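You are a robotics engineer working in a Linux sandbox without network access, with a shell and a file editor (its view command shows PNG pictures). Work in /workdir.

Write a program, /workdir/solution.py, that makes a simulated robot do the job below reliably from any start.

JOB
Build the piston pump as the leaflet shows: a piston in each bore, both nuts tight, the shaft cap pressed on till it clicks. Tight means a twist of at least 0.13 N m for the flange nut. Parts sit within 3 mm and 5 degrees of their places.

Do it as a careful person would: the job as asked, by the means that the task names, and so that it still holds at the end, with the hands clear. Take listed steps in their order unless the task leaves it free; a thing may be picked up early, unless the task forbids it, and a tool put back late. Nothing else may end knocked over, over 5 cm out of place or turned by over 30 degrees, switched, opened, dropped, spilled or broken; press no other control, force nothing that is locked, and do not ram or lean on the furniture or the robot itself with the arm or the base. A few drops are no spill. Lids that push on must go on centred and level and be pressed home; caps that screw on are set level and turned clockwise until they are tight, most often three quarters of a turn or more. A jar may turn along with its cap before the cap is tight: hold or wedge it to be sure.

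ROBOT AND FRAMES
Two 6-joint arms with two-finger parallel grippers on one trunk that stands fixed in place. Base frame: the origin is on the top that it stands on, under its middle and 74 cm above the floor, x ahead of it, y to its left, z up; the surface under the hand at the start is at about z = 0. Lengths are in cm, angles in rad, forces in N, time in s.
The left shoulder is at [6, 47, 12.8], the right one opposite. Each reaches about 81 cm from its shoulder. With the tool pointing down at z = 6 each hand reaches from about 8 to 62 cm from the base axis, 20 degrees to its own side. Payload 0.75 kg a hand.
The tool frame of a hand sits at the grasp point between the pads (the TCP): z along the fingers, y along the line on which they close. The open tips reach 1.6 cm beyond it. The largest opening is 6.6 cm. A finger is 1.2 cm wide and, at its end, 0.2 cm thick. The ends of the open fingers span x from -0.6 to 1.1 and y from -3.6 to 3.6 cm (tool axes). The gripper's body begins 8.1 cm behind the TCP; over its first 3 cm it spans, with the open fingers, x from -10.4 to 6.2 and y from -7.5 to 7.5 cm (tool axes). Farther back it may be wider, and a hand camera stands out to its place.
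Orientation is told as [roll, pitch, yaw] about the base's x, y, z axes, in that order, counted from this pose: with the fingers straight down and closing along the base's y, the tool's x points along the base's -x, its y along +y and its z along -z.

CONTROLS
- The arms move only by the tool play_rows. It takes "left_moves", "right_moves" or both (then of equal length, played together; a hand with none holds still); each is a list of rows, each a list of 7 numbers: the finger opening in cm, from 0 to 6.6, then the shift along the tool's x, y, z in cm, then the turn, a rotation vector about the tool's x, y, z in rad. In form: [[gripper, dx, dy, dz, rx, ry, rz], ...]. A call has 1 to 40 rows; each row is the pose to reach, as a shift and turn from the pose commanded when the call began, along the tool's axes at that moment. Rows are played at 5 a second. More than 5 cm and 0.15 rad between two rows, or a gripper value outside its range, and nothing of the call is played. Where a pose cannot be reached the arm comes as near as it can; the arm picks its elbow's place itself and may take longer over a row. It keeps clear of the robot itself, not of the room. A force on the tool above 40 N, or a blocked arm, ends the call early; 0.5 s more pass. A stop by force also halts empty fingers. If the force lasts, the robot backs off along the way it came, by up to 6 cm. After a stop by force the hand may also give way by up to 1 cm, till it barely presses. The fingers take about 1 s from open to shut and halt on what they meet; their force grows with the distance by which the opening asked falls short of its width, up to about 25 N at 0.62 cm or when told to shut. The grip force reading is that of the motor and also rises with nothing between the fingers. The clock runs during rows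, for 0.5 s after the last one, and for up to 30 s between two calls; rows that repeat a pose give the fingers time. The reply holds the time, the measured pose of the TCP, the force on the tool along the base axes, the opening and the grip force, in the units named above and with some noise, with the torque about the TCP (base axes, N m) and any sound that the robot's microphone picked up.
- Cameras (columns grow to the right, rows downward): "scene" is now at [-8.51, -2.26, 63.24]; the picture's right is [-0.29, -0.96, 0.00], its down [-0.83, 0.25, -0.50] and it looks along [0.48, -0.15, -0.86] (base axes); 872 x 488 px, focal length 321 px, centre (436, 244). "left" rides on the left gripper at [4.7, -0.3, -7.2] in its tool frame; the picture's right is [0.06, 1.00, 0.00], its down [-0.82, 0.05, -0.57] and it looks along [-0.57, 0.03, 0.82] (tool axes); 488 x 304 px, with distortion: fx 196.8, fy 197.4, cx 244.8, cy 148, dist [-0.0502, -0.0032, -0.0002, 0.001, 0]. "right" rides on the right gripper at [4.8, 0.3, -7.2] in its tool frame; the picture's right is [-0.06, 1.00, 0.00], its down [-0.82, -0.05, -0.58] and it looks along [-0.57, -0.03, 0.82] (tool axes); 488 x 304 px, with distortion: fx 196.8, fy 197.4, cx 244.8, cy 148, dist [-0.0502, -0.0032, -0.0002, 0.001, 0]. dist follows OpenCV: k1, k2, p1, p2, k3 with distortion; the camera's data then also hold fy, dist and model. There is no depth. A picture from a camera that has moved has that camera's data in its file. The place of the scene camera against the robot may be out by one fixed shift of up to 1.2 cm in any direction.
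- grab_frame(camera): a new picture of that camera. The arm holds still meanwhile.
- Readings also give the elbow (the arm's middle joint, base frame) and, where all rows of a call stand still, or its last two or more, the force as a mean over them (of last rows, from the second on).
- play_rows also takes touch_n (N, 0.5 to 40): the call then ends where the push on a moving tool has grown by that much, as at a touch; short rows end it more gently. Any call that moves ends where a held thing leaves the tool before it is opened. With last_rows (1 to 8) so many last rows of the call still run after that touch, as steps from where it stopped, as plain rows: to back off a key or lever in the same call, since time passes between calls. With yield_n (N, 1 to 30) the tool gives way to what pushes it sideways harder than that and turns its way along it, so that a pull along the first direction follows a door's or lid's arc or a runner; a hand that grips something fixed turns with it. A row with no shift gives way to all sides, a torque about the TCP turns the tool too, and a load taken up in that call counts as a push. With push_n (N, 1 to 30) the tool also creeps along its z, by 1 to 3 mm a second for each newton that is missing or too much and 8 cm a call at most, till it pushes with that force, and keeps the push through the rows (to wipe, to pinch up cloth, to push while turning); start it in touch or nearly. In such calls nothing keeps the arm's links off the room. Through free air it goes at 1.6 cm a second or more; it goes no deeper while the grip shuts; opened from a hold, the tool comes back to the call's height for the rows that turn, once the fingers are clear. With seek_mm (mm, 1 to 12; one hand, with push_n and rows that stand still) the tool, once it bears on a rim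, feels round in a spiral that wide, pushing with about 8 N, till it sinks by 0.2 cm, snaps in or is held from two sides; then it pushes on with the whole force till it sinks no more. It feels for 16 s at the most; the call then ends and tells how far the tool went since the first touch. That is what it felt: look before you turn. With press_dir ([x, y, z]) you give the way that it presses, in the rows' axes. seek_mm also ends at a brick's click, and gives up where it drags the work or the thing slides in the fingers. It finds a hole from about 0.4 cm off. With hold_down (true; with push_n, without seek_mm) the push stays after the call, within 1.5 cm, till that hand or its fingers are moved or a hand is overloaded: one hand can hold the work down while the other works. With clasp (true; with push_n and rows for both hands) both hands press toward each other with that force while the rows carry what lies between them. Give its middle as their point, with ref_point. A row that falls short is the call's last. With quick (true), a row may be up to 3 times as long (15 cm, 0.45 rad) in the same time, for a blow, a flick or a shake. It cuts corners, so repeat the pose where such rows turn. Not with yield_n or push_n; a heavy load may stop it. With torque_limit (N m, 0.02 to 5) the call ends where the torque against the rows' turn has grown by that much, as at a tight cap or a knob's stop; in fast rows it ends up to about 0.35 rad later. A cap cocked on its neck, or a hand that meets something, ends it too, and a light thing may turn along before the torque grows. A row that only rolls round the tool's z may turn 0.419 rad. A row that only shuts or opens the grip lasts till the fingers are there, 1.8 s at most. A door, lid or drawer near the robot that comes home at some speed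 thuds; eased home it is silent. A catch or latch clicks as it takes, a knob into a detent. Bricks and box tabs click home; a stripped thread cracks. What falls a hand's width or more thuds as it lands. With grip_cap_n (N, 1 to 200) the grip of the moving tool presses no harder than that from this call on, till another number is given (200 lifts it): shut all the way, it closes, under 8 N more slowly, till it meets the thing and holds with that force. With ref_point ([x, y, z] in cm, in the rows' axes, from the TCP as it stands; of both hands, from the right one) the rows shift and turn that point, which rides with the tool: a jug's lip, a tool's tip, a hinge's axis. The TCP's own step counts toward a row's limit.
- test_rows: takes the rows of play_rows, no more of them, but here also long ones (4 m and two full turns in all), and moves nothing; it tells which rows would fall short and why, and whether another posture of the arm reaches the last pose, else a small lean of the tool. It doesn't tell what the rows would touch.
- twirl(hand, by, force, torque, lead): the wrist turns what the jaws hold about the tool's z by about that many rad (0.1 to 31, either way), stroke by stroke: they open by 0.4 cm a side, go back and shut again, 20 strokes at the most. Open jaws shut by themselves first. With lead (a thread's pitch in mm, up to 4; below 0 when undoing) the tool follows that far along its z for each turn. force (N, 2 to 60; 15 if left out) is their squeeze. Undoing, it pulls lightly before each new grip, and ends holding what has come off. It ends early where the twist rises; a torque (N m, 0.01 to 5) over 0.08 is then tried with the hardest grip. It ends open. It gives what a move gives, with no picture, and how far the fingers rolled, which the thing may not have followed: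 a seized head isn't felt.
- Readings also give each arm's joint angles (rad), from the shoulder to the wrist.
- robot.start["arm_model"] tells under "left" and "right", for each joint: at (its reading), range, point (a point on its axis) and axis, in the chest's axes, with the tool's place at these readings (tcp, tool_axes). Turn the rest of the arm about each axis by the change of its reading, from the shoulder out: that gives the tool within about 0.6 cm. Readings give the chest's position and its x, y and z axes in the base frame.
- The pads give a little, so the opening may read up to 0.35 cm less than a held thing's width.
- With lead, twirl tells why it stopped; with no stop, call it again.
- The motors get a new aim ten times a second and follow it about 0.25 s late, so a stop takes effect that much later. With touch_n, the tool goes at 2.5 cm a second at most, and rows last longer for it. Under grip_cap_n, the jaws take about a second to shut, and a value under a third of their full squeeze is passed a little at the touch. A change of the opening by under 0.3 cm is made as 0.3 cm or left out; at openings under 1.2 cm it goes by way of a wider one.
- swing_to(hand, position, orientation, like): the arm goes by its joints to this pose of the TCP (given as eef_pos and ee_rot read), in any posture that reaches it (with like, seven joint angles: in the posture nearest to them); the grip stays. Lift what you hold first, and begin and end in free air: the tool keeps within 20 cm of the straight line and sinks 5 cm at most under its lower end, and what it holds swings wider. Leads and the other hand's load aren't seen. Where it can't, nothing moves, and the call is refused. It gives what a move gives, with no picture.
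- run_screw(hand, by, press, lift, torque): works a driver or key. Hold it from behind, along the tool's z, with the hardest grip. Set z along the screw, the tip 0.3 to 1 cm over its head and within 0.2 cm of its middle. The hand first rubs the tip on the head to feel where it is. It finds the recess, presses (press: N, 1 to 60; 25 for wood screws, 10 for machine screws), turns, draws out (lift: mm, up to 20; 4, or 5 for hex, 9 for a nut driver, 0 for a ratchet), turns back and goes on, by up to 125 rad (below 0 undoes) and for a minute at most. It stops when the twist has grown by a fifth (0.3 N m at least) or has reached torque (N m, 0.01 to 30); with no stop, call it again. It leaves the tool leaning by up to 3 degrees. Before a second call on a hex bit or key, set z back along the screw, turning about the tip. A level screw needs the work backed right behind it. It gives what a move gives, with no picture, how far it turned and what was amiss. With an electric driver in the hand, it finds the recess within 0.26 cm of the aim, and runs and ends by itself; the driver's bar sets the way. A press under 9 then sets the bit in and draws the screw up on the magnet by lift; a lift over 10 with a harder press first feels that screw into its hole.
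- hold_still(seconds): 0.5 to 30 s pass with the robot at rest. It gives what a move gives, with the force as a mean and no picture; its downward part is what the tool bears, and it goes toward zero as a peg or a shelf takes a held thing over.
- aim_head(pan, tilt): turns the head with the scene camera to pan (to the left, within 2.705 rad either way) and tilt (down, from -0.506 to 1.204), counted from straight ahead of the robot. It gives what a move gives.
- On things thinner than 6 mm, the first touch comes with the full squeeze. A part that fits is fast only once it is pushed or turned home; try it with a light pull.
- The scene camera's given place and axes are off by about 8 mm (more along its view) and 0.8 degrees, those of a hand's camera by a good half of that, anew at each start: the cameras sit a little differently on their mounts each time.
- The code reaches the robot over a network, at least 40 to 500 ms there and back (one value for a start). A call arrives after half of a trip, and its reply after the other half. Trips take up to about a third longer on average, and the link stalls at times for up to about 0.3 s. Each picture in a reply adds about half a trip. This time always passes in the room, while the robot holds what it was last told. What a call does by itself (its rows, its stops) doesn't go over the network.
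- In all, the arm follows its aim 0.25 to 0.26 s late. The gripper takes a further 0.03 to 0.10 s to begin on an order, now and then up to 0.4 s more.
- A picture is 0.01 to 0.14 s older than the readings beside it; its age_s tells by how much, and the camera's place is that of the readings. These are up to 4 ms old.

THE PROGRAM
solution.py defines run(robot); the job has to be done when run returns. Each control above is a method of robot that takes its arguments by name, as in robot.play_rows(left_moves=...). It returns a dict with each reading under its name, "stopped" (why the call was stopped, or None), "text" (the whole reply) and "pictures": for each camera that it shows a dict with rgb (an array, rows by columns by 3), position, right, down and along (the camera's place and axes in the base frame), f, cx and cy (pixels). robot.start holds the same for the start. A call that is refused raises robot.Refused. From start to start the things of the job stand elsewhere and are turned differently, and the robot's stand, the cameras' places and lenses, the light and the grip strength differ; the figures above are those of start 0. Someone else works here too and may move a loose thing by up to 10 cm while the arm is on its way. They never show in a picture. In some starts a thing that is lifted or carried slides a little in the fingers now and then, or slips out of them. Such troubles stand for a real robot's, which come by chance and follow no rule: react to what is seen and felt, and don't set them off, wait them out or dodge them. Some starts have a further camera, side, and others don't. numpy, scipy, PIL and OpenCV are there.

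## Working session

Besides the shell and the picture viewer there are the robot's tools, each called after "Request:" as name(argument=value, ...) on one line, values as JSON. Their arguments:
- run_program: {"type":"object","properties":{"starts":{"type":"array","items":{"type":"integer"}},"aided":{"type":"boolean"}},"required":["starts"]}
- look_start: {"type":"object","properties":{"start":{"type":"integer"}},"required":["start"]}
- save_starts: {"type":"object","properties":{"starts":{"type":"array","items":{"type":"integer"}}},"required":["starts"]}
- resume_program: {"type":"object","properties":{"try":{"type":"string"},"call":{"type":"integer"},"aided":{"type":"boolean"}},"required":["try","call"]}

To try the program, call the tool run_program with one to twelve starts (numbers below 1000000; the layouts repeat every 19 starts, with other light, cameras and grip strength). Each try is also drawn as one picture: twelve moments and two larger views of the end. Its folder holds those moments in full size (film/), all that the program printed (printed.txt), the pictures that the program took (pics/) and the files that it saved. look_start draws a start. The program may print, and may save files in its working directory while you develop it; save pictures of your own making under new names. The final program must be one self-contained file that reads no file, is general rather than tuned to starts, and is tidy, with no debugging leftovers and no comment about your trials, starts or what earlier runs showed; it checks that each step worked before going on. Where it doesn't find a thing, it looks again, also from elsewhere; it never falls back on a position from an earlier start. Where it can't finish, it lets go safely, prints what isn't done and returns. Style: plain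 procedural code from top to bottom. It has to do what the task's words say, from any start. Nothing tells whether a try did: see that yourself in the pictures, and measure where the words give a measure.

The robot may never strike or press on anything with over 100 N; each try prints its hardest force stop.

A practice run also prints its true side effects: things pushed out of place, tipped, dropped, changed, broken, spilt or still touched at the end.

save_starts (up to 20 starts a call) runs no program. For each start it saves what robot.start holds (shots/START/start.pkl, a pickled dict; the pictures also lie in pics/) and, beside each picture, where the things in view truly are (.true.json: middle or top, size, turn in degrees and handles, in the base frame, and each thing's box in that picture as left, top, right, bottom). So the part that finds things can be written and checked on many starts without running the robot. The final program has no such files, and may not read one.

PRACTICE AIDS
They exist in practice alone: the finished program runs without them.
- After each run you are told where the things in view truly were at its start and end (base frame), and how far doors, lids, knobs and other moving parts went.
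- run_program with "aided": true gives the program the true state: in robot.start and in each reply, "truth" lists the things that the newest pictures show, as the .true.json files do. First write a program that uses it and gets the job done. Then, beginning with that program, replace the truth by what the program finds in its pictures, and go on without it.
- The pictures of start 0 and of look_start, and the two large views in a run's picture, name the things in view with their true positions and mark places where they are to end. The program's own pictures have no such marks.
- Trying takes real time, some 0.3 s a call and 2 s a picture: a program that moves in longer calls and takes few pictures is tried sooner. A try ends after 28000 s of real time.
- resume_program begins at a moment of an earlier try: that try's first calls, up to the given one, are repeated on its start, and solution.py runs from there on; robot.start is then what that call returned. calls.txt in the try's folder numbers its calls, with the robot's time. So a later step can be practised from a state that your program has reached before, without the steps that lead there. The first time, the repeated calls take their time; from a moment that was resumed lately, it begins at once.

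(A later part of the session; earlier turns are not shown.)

```bash
cd /workdir/dev; cat src/d_find.py; cat src/e_plan.py
```

```text
# ---------------------------------------------------------------- finding things

ON_TABLE = (5, 5, 0.02, 0.001, 0.001, 0.3)
IN_RACK = (0.05, 0.05, 0.02, 0.005, 0.005, 0.05)
GUIDED = (0.06, 0.06, 0.25, 0.012, 0.012, 0.2)
PERCHED = (0.08, 0.08, 0.15, 0.07, 0.07, 0.2)
NUDGED = np.array([0.5, 0.5, 0.02, 0.003, 0.003, 0.08])
PAINTED = {'base': ('blue', 22, 12), 'plate rack': ('green', 25, 8), 'piston rack': ('green', 17, 8.4), 'shaft rack': ('green', 16, 9)}
HUES = {'green': (80, 185), 'blue': (195, 240)}
LANDMARKS = (*PAINTED, 'barrel', 'housing')


def camera_of(view):
    return true_tool(view['hand'], view['q']) @ BODIES[view['camera']]['pose']


def on_plane(view, pixels, height):
    camera = pose_of(view['camera'])
    rays = np.c_[(pixels - view['centre']) / view['focal'], np.ones(len(pixels))] @ camera[:3, :3].T
    return camera[:3, 3] + rays * (height - camera[2, 3]) / np.minimum(rays[:, 2:], -0.01)


def in_work_area(points):
    return np.min([norm(points[..., :2] - arm['shoulder'][:2], axis=-1) for arm in ARMS.values()], 0) < 76


def patches(view, colour):
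    """Patches of a paint as rectangles on the table: middle, direction, length and width."""
    hue, saturation, value = cv2.split(cv2.cvtColor(np.maximum(view['image'], 0), cv2.COLOR_RGB2HSV))
    mask = (hue > HUES[colour][0]) & (hue < HUES[colour][1]) & (saturation > 0.2) & (value > 35) & (view['valid'] > 0)
    mask = cv2.morphologyEx(mask.astype(np.uint8), cv2.MORPH_CLOSE, np.ones((3, 3)))
    found = []
    for contour in cv2.findContours(mask, cv2.RETR_EXTERNAL, cv2.CHAIN_APPROX_NONE)[0]:
        points = on_plane(view, contour[:, 0], 1.2)
        if cv2.contourArea(contour) > 150 and in_work_area(points).all():
            middle, sides, angle = cv2.minAreaRect(points[:, :2].astype(np.float32))
            if 4 < min(sides) < 18 and 8 < max(sides) < 31:
                found.append((np.array(middle), np.radians(angle + 90 * (sides[1] > sides[0])), max(sides), min(sides)))
    return found


def drop_body(name):
    for child in children(name):
        drop_body(child)
    STATE['spare'].append(BODIES.pop(name)['slot'])


def lose(name):
    """Forgets a thing that is not where it was, but not where to begin looking for it."""
    STATE['leads'] = [lead for lead in STATE['leads'] if lead[1] != name]
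    if name in BODIES:
        STATE['last_seen'].update(dict.fromkeys([name, *children(name)], pose_of(name)[:3, 3]))
        drop_body(name)


def enter(name, pose):
    """Enters a thing that stands on the table, a rack together with its parts."""
    place_body(name, None, pose, ON_TABLE)
    for part, position in RACKS.get(name, {}).items():
        if part in STATE['stock']:
            place_body(part, name, frame(position), IN_RACK)


def choose(view, guesses):
    """Tries (name, pose) guesses on a picture and keeps the best, if it is good and clearly the best at its place.
    Guesses that are nearly good enough become leads for a closer look."""
    results = []
    for name, pose in guesses:
        enter(name, pose)
        found = best_fit(view, name, (0.6, 0.6, 0.6, 0.03, 0.03, 0.05))
        drop_body(name)
        if found['merit'] > 0.38 and found['share'] > 0.6:
            results.append((found['merit'], name, pose, found))
    results.sort(key=lambda result: -result[0])
    for merit, name, pose, found in results[:1]:
        rivals = [other[0] for other in results[1:] if name in RACKS]
        if merit > max([0.42, *rivals]) + 0.08:
            enter(name, pose)
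            take_in(name, view['camera'], found['pose'], found['cov'])
    STATE['leads'] += [(merit, name, pose[:3, 3]) for merit, name, pose, _ in results if name not in BODIES]


def seen_at(view, points, spots):
    """A body's points in the camera's frame, for each (x, y, z, yaw) spot in the room at which it may stand."""
    flat = np.exp(1j * spots[:, 3:]) * (points[:, 0] + 1j * points[:, 1])
    return moved(inv(camera_of(view)), np.dstack([flat.real, flat.imag, points[:, 2] + 0 * flat.real]) + spots[:, None, :3])


def agreement(view, edges, spots, blur):
    """How well the picture bears out these edges at each spot."""
    points = seen_at(view, edges[:, :3], spots)
    pixels = project(view, points)
    along = project(view, seen_at(view, edges[:, :3] + 0.1 * edges[:, 3:], spots)) - pixels
    weights = -doubled(along / (norm(along, axis=2, keepdims=True) + 1e-9))
    return ((sample(edge_field(view, blur), pixels) * weights).sum(2) * (points[..., 2] > 2)).mean(1)


def round_guesses(view, name, height=0.0):
    """Where on the table a round part may stand, judged by the circles on top of it."""
    rows, columns = np.mgrid[8:view['image'].shape[0] - 8:1.5, 8:view['image'].shape[1] - 8:1.5]
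    edges = np.vstack(pieces_of(shape_of_kind(name), 'edge'))
    top = edges[:, 2].max()
    circles = edges[(edges[:, 2] > 0.75 * top) & (np.abs((edges[:, :2] * edges[:, 3:5]).sum(1)) < 1e-6)]
    points = on_plane(view, np.c_[columns.ravel(), rows.ravel()], height + top)
    points = points[in_work_area(points) & (norm(points - pose_of(view['camera'])[:3, 3], axis=1) < 70)]
    spots = np.c_[points[:, :2], np.full(len(points), height), np.zeros(len(points))]
    circles = circles[::1 + len(circles) // 60]
    scores = np.concatenate([[]] + [agreement(view, circles, spots[k:k + 8000], 0.8) for k in range(0, len(spots), 8000)])
    guesses = []
    while len(guesses) < 6 and scores.max(initial=0) > 0.2:
        spot = spots[scores.argmax()]
        scores[norm(spots - spot, axis=1) < 1.5] = 0
        turned = spot + np.outer(np.arange(0, TURN / part_of(name).symmetry, 0.06), (0, 0, 0, 1))
        guesses.append(upright(*turned[agreement(view, edges[edges[:, 2] > 0], turned, 0.8).argmax()]))
    return guesses


def shape_of_kind(name):
    return SHAPES[kind_of(name)]


def places_of(names):
    return [pose_of(name)[:3, 3] for name in names if name in BODIES]


def is_near(point, places, distance):
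    return any(norm(place[:2] - point[:2]) < distance for place in places)


def is_taken(point, name):
    """Whether something other than this thing stands at a place on the table."""
    return clearance(np.array([[*point[:2], 0.5]]), obstacles([name, 'leaflet'])[1:]) < 1


def survey(view):
    """Fits the things that are known and looks for the others."""
    loose = [name for name in LANDMARKS if name in BODIES and BODIES[name]['parent'] is None]
    shares = {name: visible_edges(view, name)[1] for name in loose}
    for name in sorted(loose, key=lambda known: (known not in PAINTED, -shares[known])):
        plain = shares[name] > 0.75 and norm(relative(name, view['camera'])[0][:3, 3]) < 55
        if shares[name] > 0.4 and not fit(view, name, 0.42) and plain and name != 'base' and not track(view, name, NUDGED):
            lose(name)
    for colour in HUES:
        for middle, direction, length, width in patches(view, colour):
            names = [name for name, paint in PAINTED.items() if paint[0] == colour]
            missing = [name for name in names if name not in BODIES and not is_near(middle, places_of(names), 8)]
            choose(view, [(name, upright(*middle, 0, direction + flip)) for name in missing for flip in (0, np.pi)
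                          if -1.5 < length - PAINTED[name][1] < 3 and -1.2 < width - PAINTED[name][2] < 4])
            STATE['leads'] += [(0.3, name, np.array([*middle, 0])) for name in missing]
    for name in ('barrel', 'housing'):
        if name in loose and name in BODIES and is_taken(pose_of(name)[:3, 3], name):
            drop_body(name)
        if name not in BODIES and name in STATE['stock']:
            choose(view, [(name, pose) for pose in round_guesses(view, name) if not is_taken(pose[:3, 3], name)])


def print_map(view):
    """Positive where the picture shows printed paper, negative on bare floor and on colours."""
    _, saturation, value = cv2.split(cv2.cvtColor(np.maximum(view['image'], 0), cv2.COLOR_RGB2HSV))
    busy = cv2.blur((norm(view['fields'][0], axis=2) > 0.55).astype(np.float32), (13, 13))
    grey = np.clip((0.32 - cv2.GaussianBlur(saturation, (0, 0), 1.5)) / 0.06, 0, 1)
    rating = grey * np.clip(busy * 5 - 0.2, -0.2, 1) - (1 - grey)
    return cv2.GaussianBlur((rating * (value > 50) * view['valid']).astype(np.float32), (0, 0), 3)


def find_leaflet(views):
    """Finds the leaflet's stand, so that the arms can keep clear of it. It stands behind the pump's base."""
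    base = pose_of('base')
    spots = np.mgrid[-45:46:2.5, 10:61:2.5, 0:1, -0.8:0.81:0.1].reshape(4, -1).T
    spots = np.c_[moved(base, spots[:, :3]), spots[:, 3] + yaw_of(base)]
    face = np.array([(x, 15.3 * up, 26.4 * up) for x in np.linspace(-19, 19, 6) for up in (0.08, 0.36, 0.64, 0.92)])
    edges = np.vstack(pieces_of(SHAPES['leaflet'], 'edge'))
    maps = [print_map(view) for view in views]
    for blur, keep, scatter in ((0, 100, 2.0), (4, 60, 1.2), (2.5, 20, 0.6), (1.5, 10, 0.3), (0.8, 1, 0)):
        scores = 0
        for view, printed in zip(views, maps):
            points = seen_at(view, face, spots)
            scores += (sample(printed, project(view, points)) * (points[..., 2] > 2)).mean(1)
            scores += 1.5 * agreement(view, edges, spots, blur) if blur else 0
        spots = np.repeat(spots[np.argsort(-scores)[:keep]], 2000 // keep, 0)
        spots += RANDOM.standard_normal(spots.shape) * (1, 1, 0, 0.04) * scatter
    if scores.max() > 0.4:
        place_body('leaflet', 'base', inv(base) @ upright(*spots[0]), np.full(6, 1e-4))
    return scores.max() > 0.4


def face_base(views):
    """The base's outline is the same either way round. Its yellow ports tell its front."""
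    ports = np.array([(x, y, 2.4) for x in (-2.1, 2.1) for y in (-4.9, -4.5, -4.1)])
    front = 0
    for view in views:
        for side in (1, -1):
            points = moved(inv(camera_of(view)) @ pose_of('base'), ports * (1, side, 1))
            red, green, blue = sample(view['image'], project(view, points)[None])[0].T
            front += side * np.sum(np.maximum(2 * green - red - blue - 25, 0) * (red > green) * (points[:, 2] > 2))
    if front < 0:
        slot, signs = BODIES['base']['slot'], np.array([-1, -1, 1, -1, -1, 1])
        BODIES['base']['pose'] = BODIES['base']['pose'] @ upright(yaw=np.pi)
        STATE['cov'][slot, :] *= signs[:, None]
        STATE['cov'][:, slot] *= signs


# ---------------------------------------------------------------- planning grips and ways

TIP = np.array([0.37, 0, 1.63])
TILTS = (0, 0.15, 0.3, 0.45, 0.6)
FAR_TILTS = (*TILTS, 0.75, 0.9)
RIGHTING_TILTS = (-0.7, 0.85, -0.85, 1.0)
SAFE_HEIGHT = 12.5


def grid(xs, ys, zs):
    return np.stack(np.meshgrid(xs, ys, zs), -1).reshape(-1, 3)


def hull_points(opening):
    """Points all over the gripper, in the tool's frame."""
    points = [grid(np.linspace(-3, 3, 5), np.linspace(-7.5, 7.5, 13), (-8.1, -11)),
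              grid((-10.8, -8, -5.5), (-2.5, 0, 2.5), (-10.2, -12.5, -15)), grid((6.6, 4), (-1.5, 1.5), (-7.2, -10)),
              grid((-3, 3), (-3, 3), (-14, -17, -20, -23))]
    for back in (0, 0.5, 1, 1.7, 2.5, 3.3, 4.2, 5.2, 6.2, 7.4, 8.6):
        across = np.linspace(max(-0.122 - 0.366 * back, -2.5), 0.875 + 0.197 * back, 3 + int(back / 2))
        for side in (1, -1):
            points.append(grid(across, side * (opening / 2 + np.array([0.1 * back, 0.21 + 0.44 * back])), (TIP[2] - back,)))
    return np.vstack(points)


def held_points(hand):
    name = ARMS[hand]['held']
    return moved(BODIES[name]['pose'], edges_of(name, np.array([99, 0, 0]))[::3, :3])


def obstacles(without=()):
    """The solids of all things that stand in the room, with the table and the robot's own column and feet."""
    names = [name for name in BODIES if name not in without and BODIES[name]['parent'] not in HANDS]
    fixed = solid([(0, 0, 1, 0)]) + rod(5.5, 0, 3) + rod(3.5, 0, 70, -1)
    for arm in ARMS.values():
        fixed += rod(10.5, 0, 5, *arm['shoulder'][:2])
    return np.concatenate([pieces_of(fixed, 'solid'), solids_of(names, np.eye(4))])


def clearance(points, solids):
    middle = points.mean(0)
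    near = (solids[..., :3] @ middle - solids[..., 3]).max(1) < norm(points - middle, axis=1).max() + 4
    solids = solids[near].astype(np.float32)
    gaps = points.astype(np.float32) @ solids[..., :3].reshape(-1, 3).T - solids[..., 3].ravel()
    return gaps.reshape(len(points), -1, FACES).max(2).min(initial=4)


def arm_clearance(hand, q):
    """How far the forearm stays from the leaflet, the only thing that is tall enough to be in its way."""
    if 'leaflet' not in BODIES:
        return 4
    points = links(hand, q)[1]
    return clearance(np.linspace(points[2], points[3], 8), solids_of(['leaflet'], np.eye(4)) + (0, 0, 0, 3))


def is_lying(pose):
    return lean_of(pose) > 1


def grip_on(name, source, spin, tilt):
    """The tool's pose in the frame of the part that it grips. The fingertips stay off the table."""
    pinch, depth = part_of(name).pinch, part_of(name).depth
    if is_lying(source):
        pinch, depth = LYING[kind_of(name)][1], 0.4
    elif source[2, 3] < 1 or not BODIES[name]['parent']:
        depth = min(depth, pinch - 0.08)
    if kind_of(name) == 'nut':
        spin += TURN / 12
    return tool_pose((0, 0, pinch), spin, tilt) @ frame((0, 0, depth) - TIP)


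def awkwardness(hand, tool, rise, points, solids):
    """The cost of working at a pose and straight above it: infinite if it is out of reach or something is in the way."""
    postures = [motor_angles(hand, raised(tool, height)) for height in (0, rise)]
    if not all(in_range(q, 0.06) for q in postures) or abs(tool[2, 1]) > 0.1:
        return np.inf
    gap = min(clearance(moved(raised(tool, height), points), solids) for height in (0, rise / 2, rise))
    cramped = clearance(moved(tool, points[points[:, 2] < -2]), solids)
    if gap < -0.05 or min(arm_clearance(hand, q) for q in postures) < 0.5:
        return np.inf
    return (4 * max(0, 0.5 - gap) + 2 * max(0, 1.5 - cramped) + 3 * max(0, 1.0 - postures[1][2])
            + 0.15 * postures[0][5] ** 2 + 0.3 * abs(postures[0][3]))


def plan_move(name, source, seat):
    """The best way to take a part from a pose to a seat: the cost, the hand, the grip and the part's turn on the seat."""
    part, goal, rise = part_of(name), raised(seat_pose(seat), seat.release), headroom(name, seat) - seat.release + 2.6
    solids, points = obstacles([name]), hull_points(part.opening)
    lift = max(4, part.height - part.pinch + 3.3)
    spins = np.arange(ROUND) * TURN / ROUND
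    turns = np.subtract.outer(np.arange(ROUND), np.arange(ROUND)) % (ROUND // part.symmetry)
    # A nut is held by its flats, and the housing so that its ears do not hide the base from the camera.
    liking = {'nut': np.where(np.arange(ROUND) % 7, np.inf, 0), 'housing': 0.8 * np.abs(np.cos(spins))}.get(kind_of(name), 0 * spins)
    best = np.inf, None, None, None
    for tilt in RIGHTING_TILTS if is_lying(source) else TILTS if seat.carrier else FAR_TILTS:
        for hand in HANDS if best[0] > 2 * abs(tilt) else ():
            grips = [grip_on(name, source, spin, tilt) for spin in spins]
            taking = [cost if cost == np.inf else cost + awkwardness(hand, source @ grip, lift, points, solids)
                      for cost, grip in zip(liking, grips)]
            if min(taking) < best[0]:
                putting = [awkwardness(hand, goal @ grip, rise, points, solids) for grip in grips]
                costs = np.where((turns == 0) | (kind_of(name) == 'nut'), np.add.outer(taking, putting), np.inf) + 2 * abs(tilt)
                take, put = np.unravel_index(costs.argmin(), costs.shape)
                if costs[take, put] < best[0]:
                    best = costs[take, put], hand, grips[take], upright(yaw=spins[put] - spins[take])
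    return best


def within_reach(hand, tool):
    """Joint angles for a pose; where it is too far or too high, with the fingers tilted away from the shoulder."""
    across = np.array([*polar(1, bearing_from(hand, tool[:3, 3]) - TURN / 4), 0])
    for tilt in np.arange(0, 1.2, 0.05):
        q = motor_angles(hand, frame(tool[:3, 3], across * tilt) @ frame(-tool[:3, 3]) @ tool)
        if in_range(q, 0.08):
            break
    return np.clip(q, LOWEST + 0.08, HIGHEST - 0.08)


def through(postures):
    legs = [np.linspace(a, b, 2 + int(np.abs(b - a).max() / 0.04))[1:] for a, b in zip(postures, postures[1:])]
    return np.vstack([postures[0], *legs])


def way_to(hand, tool):
    """The lowest way to a pose that is clear of everything. A long way also passes over all that may have been moved."""
    arm = ARMS[hand]
    points, solids = hull_points(max(arm['opening'], arm['width'])), obstacles()
    if arm['held']:
        points = np.vstack([points, held_points(hand)])
    ends = pose_of(hand), tool
    lowest = 0 if norm((ends[0] - tool)[:2, 3]) < 5 else SAFE_HEIGHT + moved(tool, np.zeros(3))[2] - moved(tool, points)[:, 2].min()
    ways = []
    for height in [lowest] + [height for height in (12, 16, 20, 25, 31, 38, 45) if height > lowest]:
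        for pull in (0, 0.35):
            vias = []
            for end in ends:
                inward = (arm['shoulder'] - end[:3, 3]) * (1, 1, 0) * pull * (range_from(hand, end[:3, 3]) > 34)
                high = raised(end, max(0, height - end[2, 3]))
                vias.append([within_reach(hand, high), within_reach(hand, frame(inward) @ high)])
            path = through([arm['q'], *vias[0], *vias[1][::-1], within_reach(hand, tool)])
            tools = [true_tool(hand, q) for q in path]
            away = [min(norm(pose[:3, 3] - end[:3, 3]) for end in ends) for pose in tools]
            spare = min(min(clearance(moved(pose, points), solids), arm_clearance(hand, q)) - min(2.0, 0.3 * distance)
                        for pose, q, distance in zip(tools, path, away))
            if spare > 0:
                return path
            ways.append((spare, path))
    return max(ways, key=lambda way: way[0])[1]


def travel(hand, tool):
    """Goes from one pose in free air to another, after the other arm has made room."""
    arm, other = ARMS[hand], HANDS[hand == 'left']
    if STATE['busy'] == other:
        park(other)
    STATE['busy'] = hand
    for _ in range(3):
        if not arm['in step']:
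            get_in_step(hand)
        path = way_to(hand, tool)
        follow(hand, timed(hand, path, 3.0))
        if norm((true_tool(hand, path[-1]) - pose_of(hand))[:3, 3]) < 1.8:
            return
        arm['in step'] = False
        slide(hand, raised(pose_of(hand), 2))


def park(hand):
    travel(hand, tool_pose(ARMS[hand]['shoulder'] * (1, 1, 0) + (26, 0, 36), 0))
    STATE['busy'] = None


# ---------------------------------------------------------------- fine moves
# Small moves stick and jerk. A dive from above, with shoulder, elbow and wrist all sliding, misses its aim by much the
# same amount each time, so the miss is learned and trimmed away. After a dive the arm creeps on downward, smoothly.

def miss(hand, goal, point):
    """How far a point that rides with the tool is from where the goal would have it."""
    return moved(goal, point) - moved(pose_of(hand), point)


def lift_angles(hand, q, point):
    """The change of the joints that lifts a point of the tool straight up by 1 cm."""
    tool, points, axes = links(hand, q)
    motion = np.cross(axes, moved(tool, point) - points)
    change = np.array([0, -0.6, -1, 0, 0, 0])
    change[[0, 4]] = np.linalg.solve(motion[[0, 4], :2].T, -(change @ motion)[:2])
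    return change / (change @ motion)[2]


def use_trim(hand, *place):
    """Goes on with the trim that was learned at this place."""
    arm = ARMS[hand]
    arm['trim'] = arm['trims'].setdefault(place, {'angles': np.zeros(6), 'dives': 0})
    arm['trim']['dives'] = min(arm['trim']['dives'], 2)


def dive(hand, goal, point, height=2.2, learn=True):
    """Comes down onto a pose from this height above it."""
    arm, end = ARMS[hand], motor_angles(hand, goal)
    trim, lift = arm['trim'], lift_angles(hand, end, point)
    way = np.where(np.abs(lift) > 0.001, np.sign(lift), 0).astype(int)
    up, down = leads(hand, end)[[1 + way, 1 - way], np.arange(6)] + trim['angles']
    top = end + height * lift
    rising = timed(hand, straight(hand, pose_of(hand), true_tool(hand, top)), 1.3)
    falling = np.linspace(top, end, 2 + int(max(1, height / 0.8)))
    reply = send(hand, [*(rising + up), top + up, *(falling + down)])
    if learn and not reply['stopped']:
        trim['dives'] += 1
        trim['angles'] = np.clip(trim['angles'] + (end - arm['q']) / min(trim['dives'], 3), -0.03, 0.03)


def line_up(hand, goal, point, tolerance, height=2.2):
    """Dives onto a pose again and again until a point of the tool is where it should be."""
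    for attempt in range(7):
        dive(hand, goal, point, height)
        if norm(miss(hand, goal, point) * (1, 1, 0.5)) < tolerance * (1 + attempt / 5):
            return True
    return False


def lower(hand, goal, speed=0.6):
    """Goes on straight down to a pose."""
    return follow(hand, timed(hand, straight(hand, pose_of(hand), goal), speed), ARMS[hand]['trim']['angles'])


def push_down(hand, goal, point, overshoot):
    """Goes down to a pose in steps and makes up for the arm's lag. The soft arm pushes with some 9 N for each cm that
    it is asked to go beyond what stops it, so the overshoot limits the force. Gives the height that is left."""
    aside, lag, stalls, height, clicks = np.zeros(3), 0, 0, -miss(hand, goal, point)[2], STATE['clicks']
    for _ in range(30):
        wanted = max(0, height - 0.8)
        depth = min(overshoot, height - wanted + lag)
        reply = lower(hand, frame(aside) @ raised(goal, height - depth), 0.4)
        off = miss(hand, goal, point)
        gained, height = height + off[2], -off[2]
        stalls = stalls + 1 if gained < 0.05 else 0
        if height < 0.03 or stalls and depth == overshoot or stalls > 2 and height < 0.3:
            break
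        if reply['stopped'] or STATE['clicks'] > clicks:
            break
        aside = np.clip(aside + 0.6 * off * (gained > 0.1), -0.3, 0.3) * (1, 1, 0)
        lag = np.clip(lag + 0.6 * (height - wanted) + 0.2 * (wanted == 0), 0, overshoot)
    return height


def wait(seconds):
    return note(STATE['robot'].hold_still(seconds=seconds))
```

```bash
cd /workdir/dev; cat src/g_work.py
```

```text
# ---------------------------------------------------------------- taking and putting

IN_GRIP = np.array([0.05, 0.03, 0.06, 0.012, 0.03, 0.015])
SAGGED = (0.03, 0.03, 0.6, 0.005, 0.005, 0.005)
SLIPPED = (0.3, 0.03, 0.5, 0.02, 0.2, 0.06)
IN_PLACE = np.array([0.05, 0.05, 0.03, 0.008, 0.008, 0.03])
ASKEW = (0.25, 0.25, 0.4, 0.08, 0.08, 0.1)
PLAY = {'shaft': (0.5, 0.5, 1, 2.5, 2.5, 1), 'piston': (1.5, 1.5, 2, 8, 8, 0.1), 'nut': (1, 1, 2, 3, 3, 3)}
# How far a part is pushed past what stops it. A harder push would turn the thin plates in the fingers.
OVERSHOOT = {'valve plate': 0.7, 'retainer': 0.7, 'thrust plate': 0.7, 'piston': 1.15, 'bearing': 2.6, 'cap': 2.0}
# Where to aim, try after try, ahead and aside of a seat: the camera tells least well how far ahead a part is.
RETRIES = ((0, 0), (-0.1, 0), (0.1, 0), (0, 0.1), (0, -0.1), (-0.2, 0), (0.2, 0))
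# A place for a part: what carries it, its pose on that, the height over it at which it meets the first rim, and the
# height at which it is let go if it is then pressed or screwed home.
Seat = namedtuple('Seat', 'carrier pose gate release', defaults=[0])


def resting_pose(name):
    pose = pose_of(name)
    return pose if lean_of(pose) > 0.12 else levelled(pose)


def seat_pose(seat):
    return levelled(pose_of(seat.carrier)) @ seat.pose


def off_seat(name, seat):
    return inv(seat.pose) @ relative(name, seat.carrier)[0]


def on_pump(name):
    return name in BODIES and BODIES[name]['parent'] in ('base', 'barrel')


def refit_round(view, seat):
    """Fits what carries a seat, and on the pump also the parts that guide the next ones."""
    if seat.carrier in RACKS:
        track(view, seat.carrier, NUDGED)
    else:
        for name in ['base'] + [name for name in ('retainer', 'barrel', 'shaft', 'housing') if on_pump(name)]:
            fit(view, name, 0.5)


def loosen_pump():
    for name in filter(on_pump, ('retainer', 'barrel', 'shaft')):
        loosen(name, IN_PLACE * (0.5, 0.5, 0, 0.5, 0.5, 2 if name == 'retainer' else 0.5))


def check_place(hand, name):
    """Makes sure that a part still stands where it was seen."""
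    view, parent = look(hand), BODIES[name]['parent']
    fit(view, hand + ' fingers')
    if parent in RACKS and visible_edges(view, parent)[1] > 0.2 and not track(view, parent, NUDGED):
        raise Mishap(parent)
    if not track(view, name, NUDGED * (0.4 if parent else 1)):
        raise Mishap(name)


def check_hold(name, share, seat=None):
    """Sees how a part sits in the fingers, and where it is against its seat."""
    view, pose = look(BODIES[name]['parent']), pose_of(name)
    if seat:
        refit_round(view, seat)
    pads = inv(BODIES[name]['pose']) @ frame(TIP - (0, 0, part_of(name).depth))
    loosen(name, about(pads, IN_GRIP * share))
    return track(view, name, about(inv(pose) @ frame(pose[:3, 3]), SAGGED), about(pads, SLIPPED))


def take(name, hand, grip):
    arm, part = ARMS[hand], part_of(name)

    def above(height):
        return raised(resting_pose(name) @ grip, height)
    clear = 1.3 if is_lying(pose_of(name)) else part.height - part.pinch + part.depth
    arm['opening'] = part.opening
    # A tilted hand has to stand back to see the part.
    height, pointing = max(clear + 3.2, SAFE_HEIGHT - moved(above(0), TIP)[2]), above(0)[:3, 2]
    back = max(0, height / -pointing[2] - 4 / (norm(pointing[:2]) + 1e-6)) * (above(0)[2, 0] < 0)
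    travel(hand, frame(pointing * (-back, -back, 0)) @ above(height))
    check_place(hand, name)
    if back:
        travel(hand, above(clear + 3.2))
    use_trim(hand, 'take', BODIES[name]['parent'] or name)
    dive(hand, above(clear + 1.0), TIP)
    check_place(hand, name)
    line_up(hand, above(0.08), TIP, 0.11, max(2.2, clear + 1))
    set_grip(hand, 0)
    if abs(arm['width'] + 0.1 - part.width) > 0.33:
        raise Mishap(name)
    held = inv(pose_of(hand)) @ pose_of(name)
    place_body(name, hand, frame((0, -moved(held, np.array([0, 0, part.pinch]))[1], 0)) @ held, np.zeros(6))
    arm['held'] = name
    STATE['stock'].discard(name)
    slide(hand, raised(pose_of(hand), 4.0), 1.0)
    check_hold(name, 1)


def aim(name, seat, height):
    """The tool's pose that holds a part this high over its seat, in line with what guides it there."""
    pose = raised(seat_pose(seat), height)
    if seat.carrier == 'barrel' and on_pump('shaft'):
        shaft = pose_of('shaft')
        pose[:2, 3] = (shaft[:3, 3] + shaft[:3, 2] * min(10.8, pose[2, 3] - shaft[2, 3]))[:2]
    elif seat.carrier == 'barrel' and name == 'retainer':
        pose[:2, 3] = pose_of('collar')[:2, 3]
    elif seat.carrier == 'barrel' and kind_of(name) == 'piston':
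        holes = moved(pose_of('retainer'), np.array([(*polar(BORE_CIRCLE, k * TURN / 7), 0.4) for k in range(7)]))
        pose[:2, 3] += 0.7 * (holes[norm(holes - pose[:3, 3], axis=1).argmin()] - pose[:3, 3])[:2]
    return pose @ inv(BODIES[name]['pose'])


def foot_of(name):
    return BODIES[name]['pose'][:3, 3]


def retainer_tilt(name):
    """The retainer rocks on its collar under the lightest touch, so its tilt tells when a piston bears on it."""
    view, cov = look(BODIES[name]['parent']), STATE['cov'].copy()
    x, y = relative(name, 'retainer')[0][:2, 3]
    pivot = upright(yaw=np.arctan2(y, x)) @ upright(1.49)
    loosen('retainer', about(pivot, (0.04, 0.04, 0.005, 0.02, 0.1, 0.03)))
    found = best_fit(view, 'retainer')
    STATE['cov'] = cov
    if found['merit'] < 0.4:
        return 1.0
    return twist(inv(relative('retainer', view['camera'])[0] @ pivot) @ found['pose'] @ pivot)[4]


def stand_piston(name, seat):
    """Sets a piston's foot into the mouth of its hole. The arm's own creep does the last millimetres."""
    hand, goal = BODIES[name]['parent'], aim(name, seat, seat.release)
    outward = np.array([*polar(0.2, bearing_from(hand, goal[:3, 3])), 1])
    line_up(hand, frame(0.3 * outward) @ goal, foot_of(name), 0.055)
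    for _ in range(10):
        height = -miss(hand, goal, foot_of(name))[2]
        if height < -0.06 or height < 0.14 and retainer_tilt(name) > 0.03:
            break
        wait(np.clip((height - 0.1) * 20, 1, 4))


def has_entered(name, seat, lean):
    """Whether a part is on its seat, or far enough in to be pressed or screwed home."""
    off = off_seat(name, seat)
    return norm(off[:2, 3]) < 0.4 and off[2, 3] < max(seat.release + 0.33, seat.gate - 0.55 if seat.release else 0) and lean_of(off) < lean


def insert(name, seat):
    """Lines a part up over the first rim on its way, dives through it and goes on down."""
    hand, bottom, gripped = BODIES[name]['parent'], max(seat.release, 0.1), BODIES[name]['pose']
    # The arm gives way forward under load. That frees a ring that was aimed short, and jams one that went too far.
    short = 0 if kind_of(name) == 'piston' else 0.035
    for attempt, (ahead, aside) in enumerate(RETRIES):
        offset = frame(about_z(bearing_from(hand, pose_of(name)[:3, 3])) @ (ahead - short, aside, 0))
        line_up(hand, offset @ aim(name, seat, seat.gate + 0.3), foot_of(name), 0.07 if seat.gate else 0.3)
        dive(hand, offset @ aim(name, seat, max(seat.gate - 0.6, bottom - 0.05)), foot_of(name), learn=False)
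        if off_seat(name, seat)[2, 3] > bottom + 0.1:
            overshoot = OVERSHOOT.get(kind_of(name), 1.2) * (1 + 0.08 * attempt)
            push_down(hand, offset @ aim(name, seat, bottom), foot_of(name), overshoot)
        sure = check_hold(name, 0.5) or off_seat(name, seat)[2, 3] < bottom + 0.2
        if sure and has_entered(name, seat, 0.15):
            return
        slide(hand, raised(pose_of(hand), seat.gate + 1.2 - off_seat(name, seat)[2, 3]), 1.0)
        if not ARMS[hand]['in step']:
            get_in_step(hand)
        loosen_pump()
        if not check_hold(name, 1, seat) or lean_of(inv(gripped) @ BODIES[name]['pose']) > 0.3:
            break
    raise Mishap(name)


def let_go(hand, opening, rise):
    ARMS[hand]['held'] = None
    set_grip(hand, opening)
    slide(hand, raised(pose_of(hand), rise), 1.0)


def headroom(name, seat):
    """How high over its seat a part has to come in: the housing passes over the whole shaft."""
    return 12.4 if name == 'housing' and seat.carrier else seat.gate


def check_rest(hand, name, seat):
    """Sees how a part has come to rest."""
    view = look(hand)
    if seat.carrier:
        fit(view, 'base' if on_pump(name) else seat.carrier, 0.5)
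    seen = track(view, name, ASKEW)
    refit_round(view, seat)
    return seen


def put(name, seat):
    hand, entry = BODIES[name]['parent'], headroom(name, seat)
    travel(hand, aim(name, seat, entry + 3.0))
    check_hold(name, 0.25, seat)
    use_trim(hand, 'put', kind_of(name), seat.carrier)
    dive(hand, aim(name, seat, entry + 0.9), foot_of(name))
    check_hold(name, 0 if kind_of(name) == 'piston' else 0.25, seat)
    if entry > seat.gate:
        lower(hand, aim(name, seat, seat.gate + 1.0), 0.6)
        check_hold(name, 0.25, seat)
    if kind_of(name) == 'piston' and seat.release > seat.gate - 0.5:
        stand_piston(name, seat)
    else:
        insert(name, seat)
    height = max(seat.release, off_seat(name, seat)[2, 3] - 0.15) if seat.release else 0
    doubt = IN_PLACE * PLAY.get(kind_of(name), 1) if seat.carrier else (0.3, 0.3, 0.02, 0.002, 0.002, 0.05)
    place_body(name, seat.carrier, raised(seat.pose, height), doubt)
    part = part_of(name)
    let_go(hand, part.opening, part.height - part.pinch + 3)
    loosen_pump()
    seen = seat.release or check_rest(hand, name, seat)
    if entry - height > 4.5:
        slide(hand, raised(pose_of(hand), entry - height - 2), 1.0)
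    if not seen:
        raise Mishap(name)


def carry(name, seat):
    """Takes a part to a seat with one hand, if one can reach both. Tells whether it could."""
    cost, hand, grip, turn = plan_move(name, resting_pose(name), seat)
    if cost < np.inf:
        take(name, hand, grip)
        put(name, seat._replace(pose=seat.pose @ turn))
    return cost < np.inf


def free_spots(name):
    """Places on the table with room round them, those that are nearest to both arms first."""
    solids = obstacles([name])[1:]
    spots = [spot for spot in grid(np.arange(14, 51, 4), np.arange(-32, 33, 4), (0,))
             if norm(spot) > 20 and clearance(spot + grid((-4, 0, 4), (-4, 0, 4), (1, 5)), solids) > 2]
    return [upright(*spot) for spot in sorted(spots, key=lambda spot: max(range_from(hand, spot) for hand in HANDS))]


def hand_over(name, seat):
    """Sets a part down on the table, at the place from which it is taken on to its seat most easily."""
    ways = []
    for spot in free_spots(name)[:40]:
        cost = plan_move(name, spot, seat)[0]
        cost += plan_move(name, resting_pose(name), Seat(None, spot, 0))[0] if cost < np.inf else 0
        ways += [(cost, spot)] if cost < np.inf else []
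        if len(ways) == 6:
            break
    if not ways:
        raise Stuck(f'the {name} is out of reach')
    carry(name, Seat(None, min(ways, key=lambda way: way[0])[1], 0))


def set_down(hand):
    """Sets what a hand holds on the table, as upright as the arm can hold it."""
    name, here = ARMS[hand]['held'], pose_of(hand)[:3, 3]
    solids, points = obstacles([name]), hull_points(ARMS[hand]['width'] + 1)
    tools = [tool_pose(spot[:3, 3], bearing_from(hand, spot[:3, 3]), tilt)
             for spot in free_spots(name) for tilt in (*FAR_TILTS, -0.3, -0.6, -0.8)]
    tools = [raised(tool, 0.1 - moved(tool, np.vstack([points, held_points(hand)]))[:, 2].min()) for tool in tools]
    tool = min(tools, key=lambda tool: awkwardness(hand, tool, 3, points, solids) + 0.03 * norm(tool[:3, 3] - here)
               + 6 * lean_of(tool @ BODIES[name]['pose']))
    travel(hand, raised(tool, 4))
    use_trim(hand, 'set down')
    push_down(hand, tool, TIP, 0.7)


def recover(name):
    """Gets the hand clear after a mishap, and forgets the thing that it happened to."""
    hand = STATE['busy']
    if ARMS[hand]['held'] and not has_let_slip(hand):
        try:
            set_down(hand)
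        except Mishap:
            pass
    lose(name)
    let_go(hand, max(ARMS[hand]['opening'], min(OPEN, ARMS[hand]['width'] + 1.2)), 4.0)
    loosen_pump()


def is_seated(name, seat):
    turned = name in ('valve plate', 'retainer') and abs(wrapped(yaw_of(off_seat(name, seat)), TURN / part_of(name).symmetry)) > 0.08
    return on_pump(name) and not turned and has_entered(name, seat, 0.2 if kind_of(name) == 'piston' else 0.09)


def install(name, seat):
    """Brings a part to its seat, from wherever it is or gets to."""
    for _ in range(10):
        try:
            if name not in BODIES:
                find(name, seat)
            if is_seated(name, seat):
                return
            if is_lying(pose_of(name)):
                rack = rack_of(name)
                if rack not in BODIES or not carry(name, Seat(rack, frame(RACKS[rack][name]), 1.8 if rack == 'piston rack' else 2.8)):
                    raise Stuck(f'the {name} lies out of reach')
            elif not carry(name, seat):
                hand_over(name, seat)
        except Mishap as mishap:
            recover(mishap.args[0])
    raise Stuck(f'the {name} does not stay in place')
```

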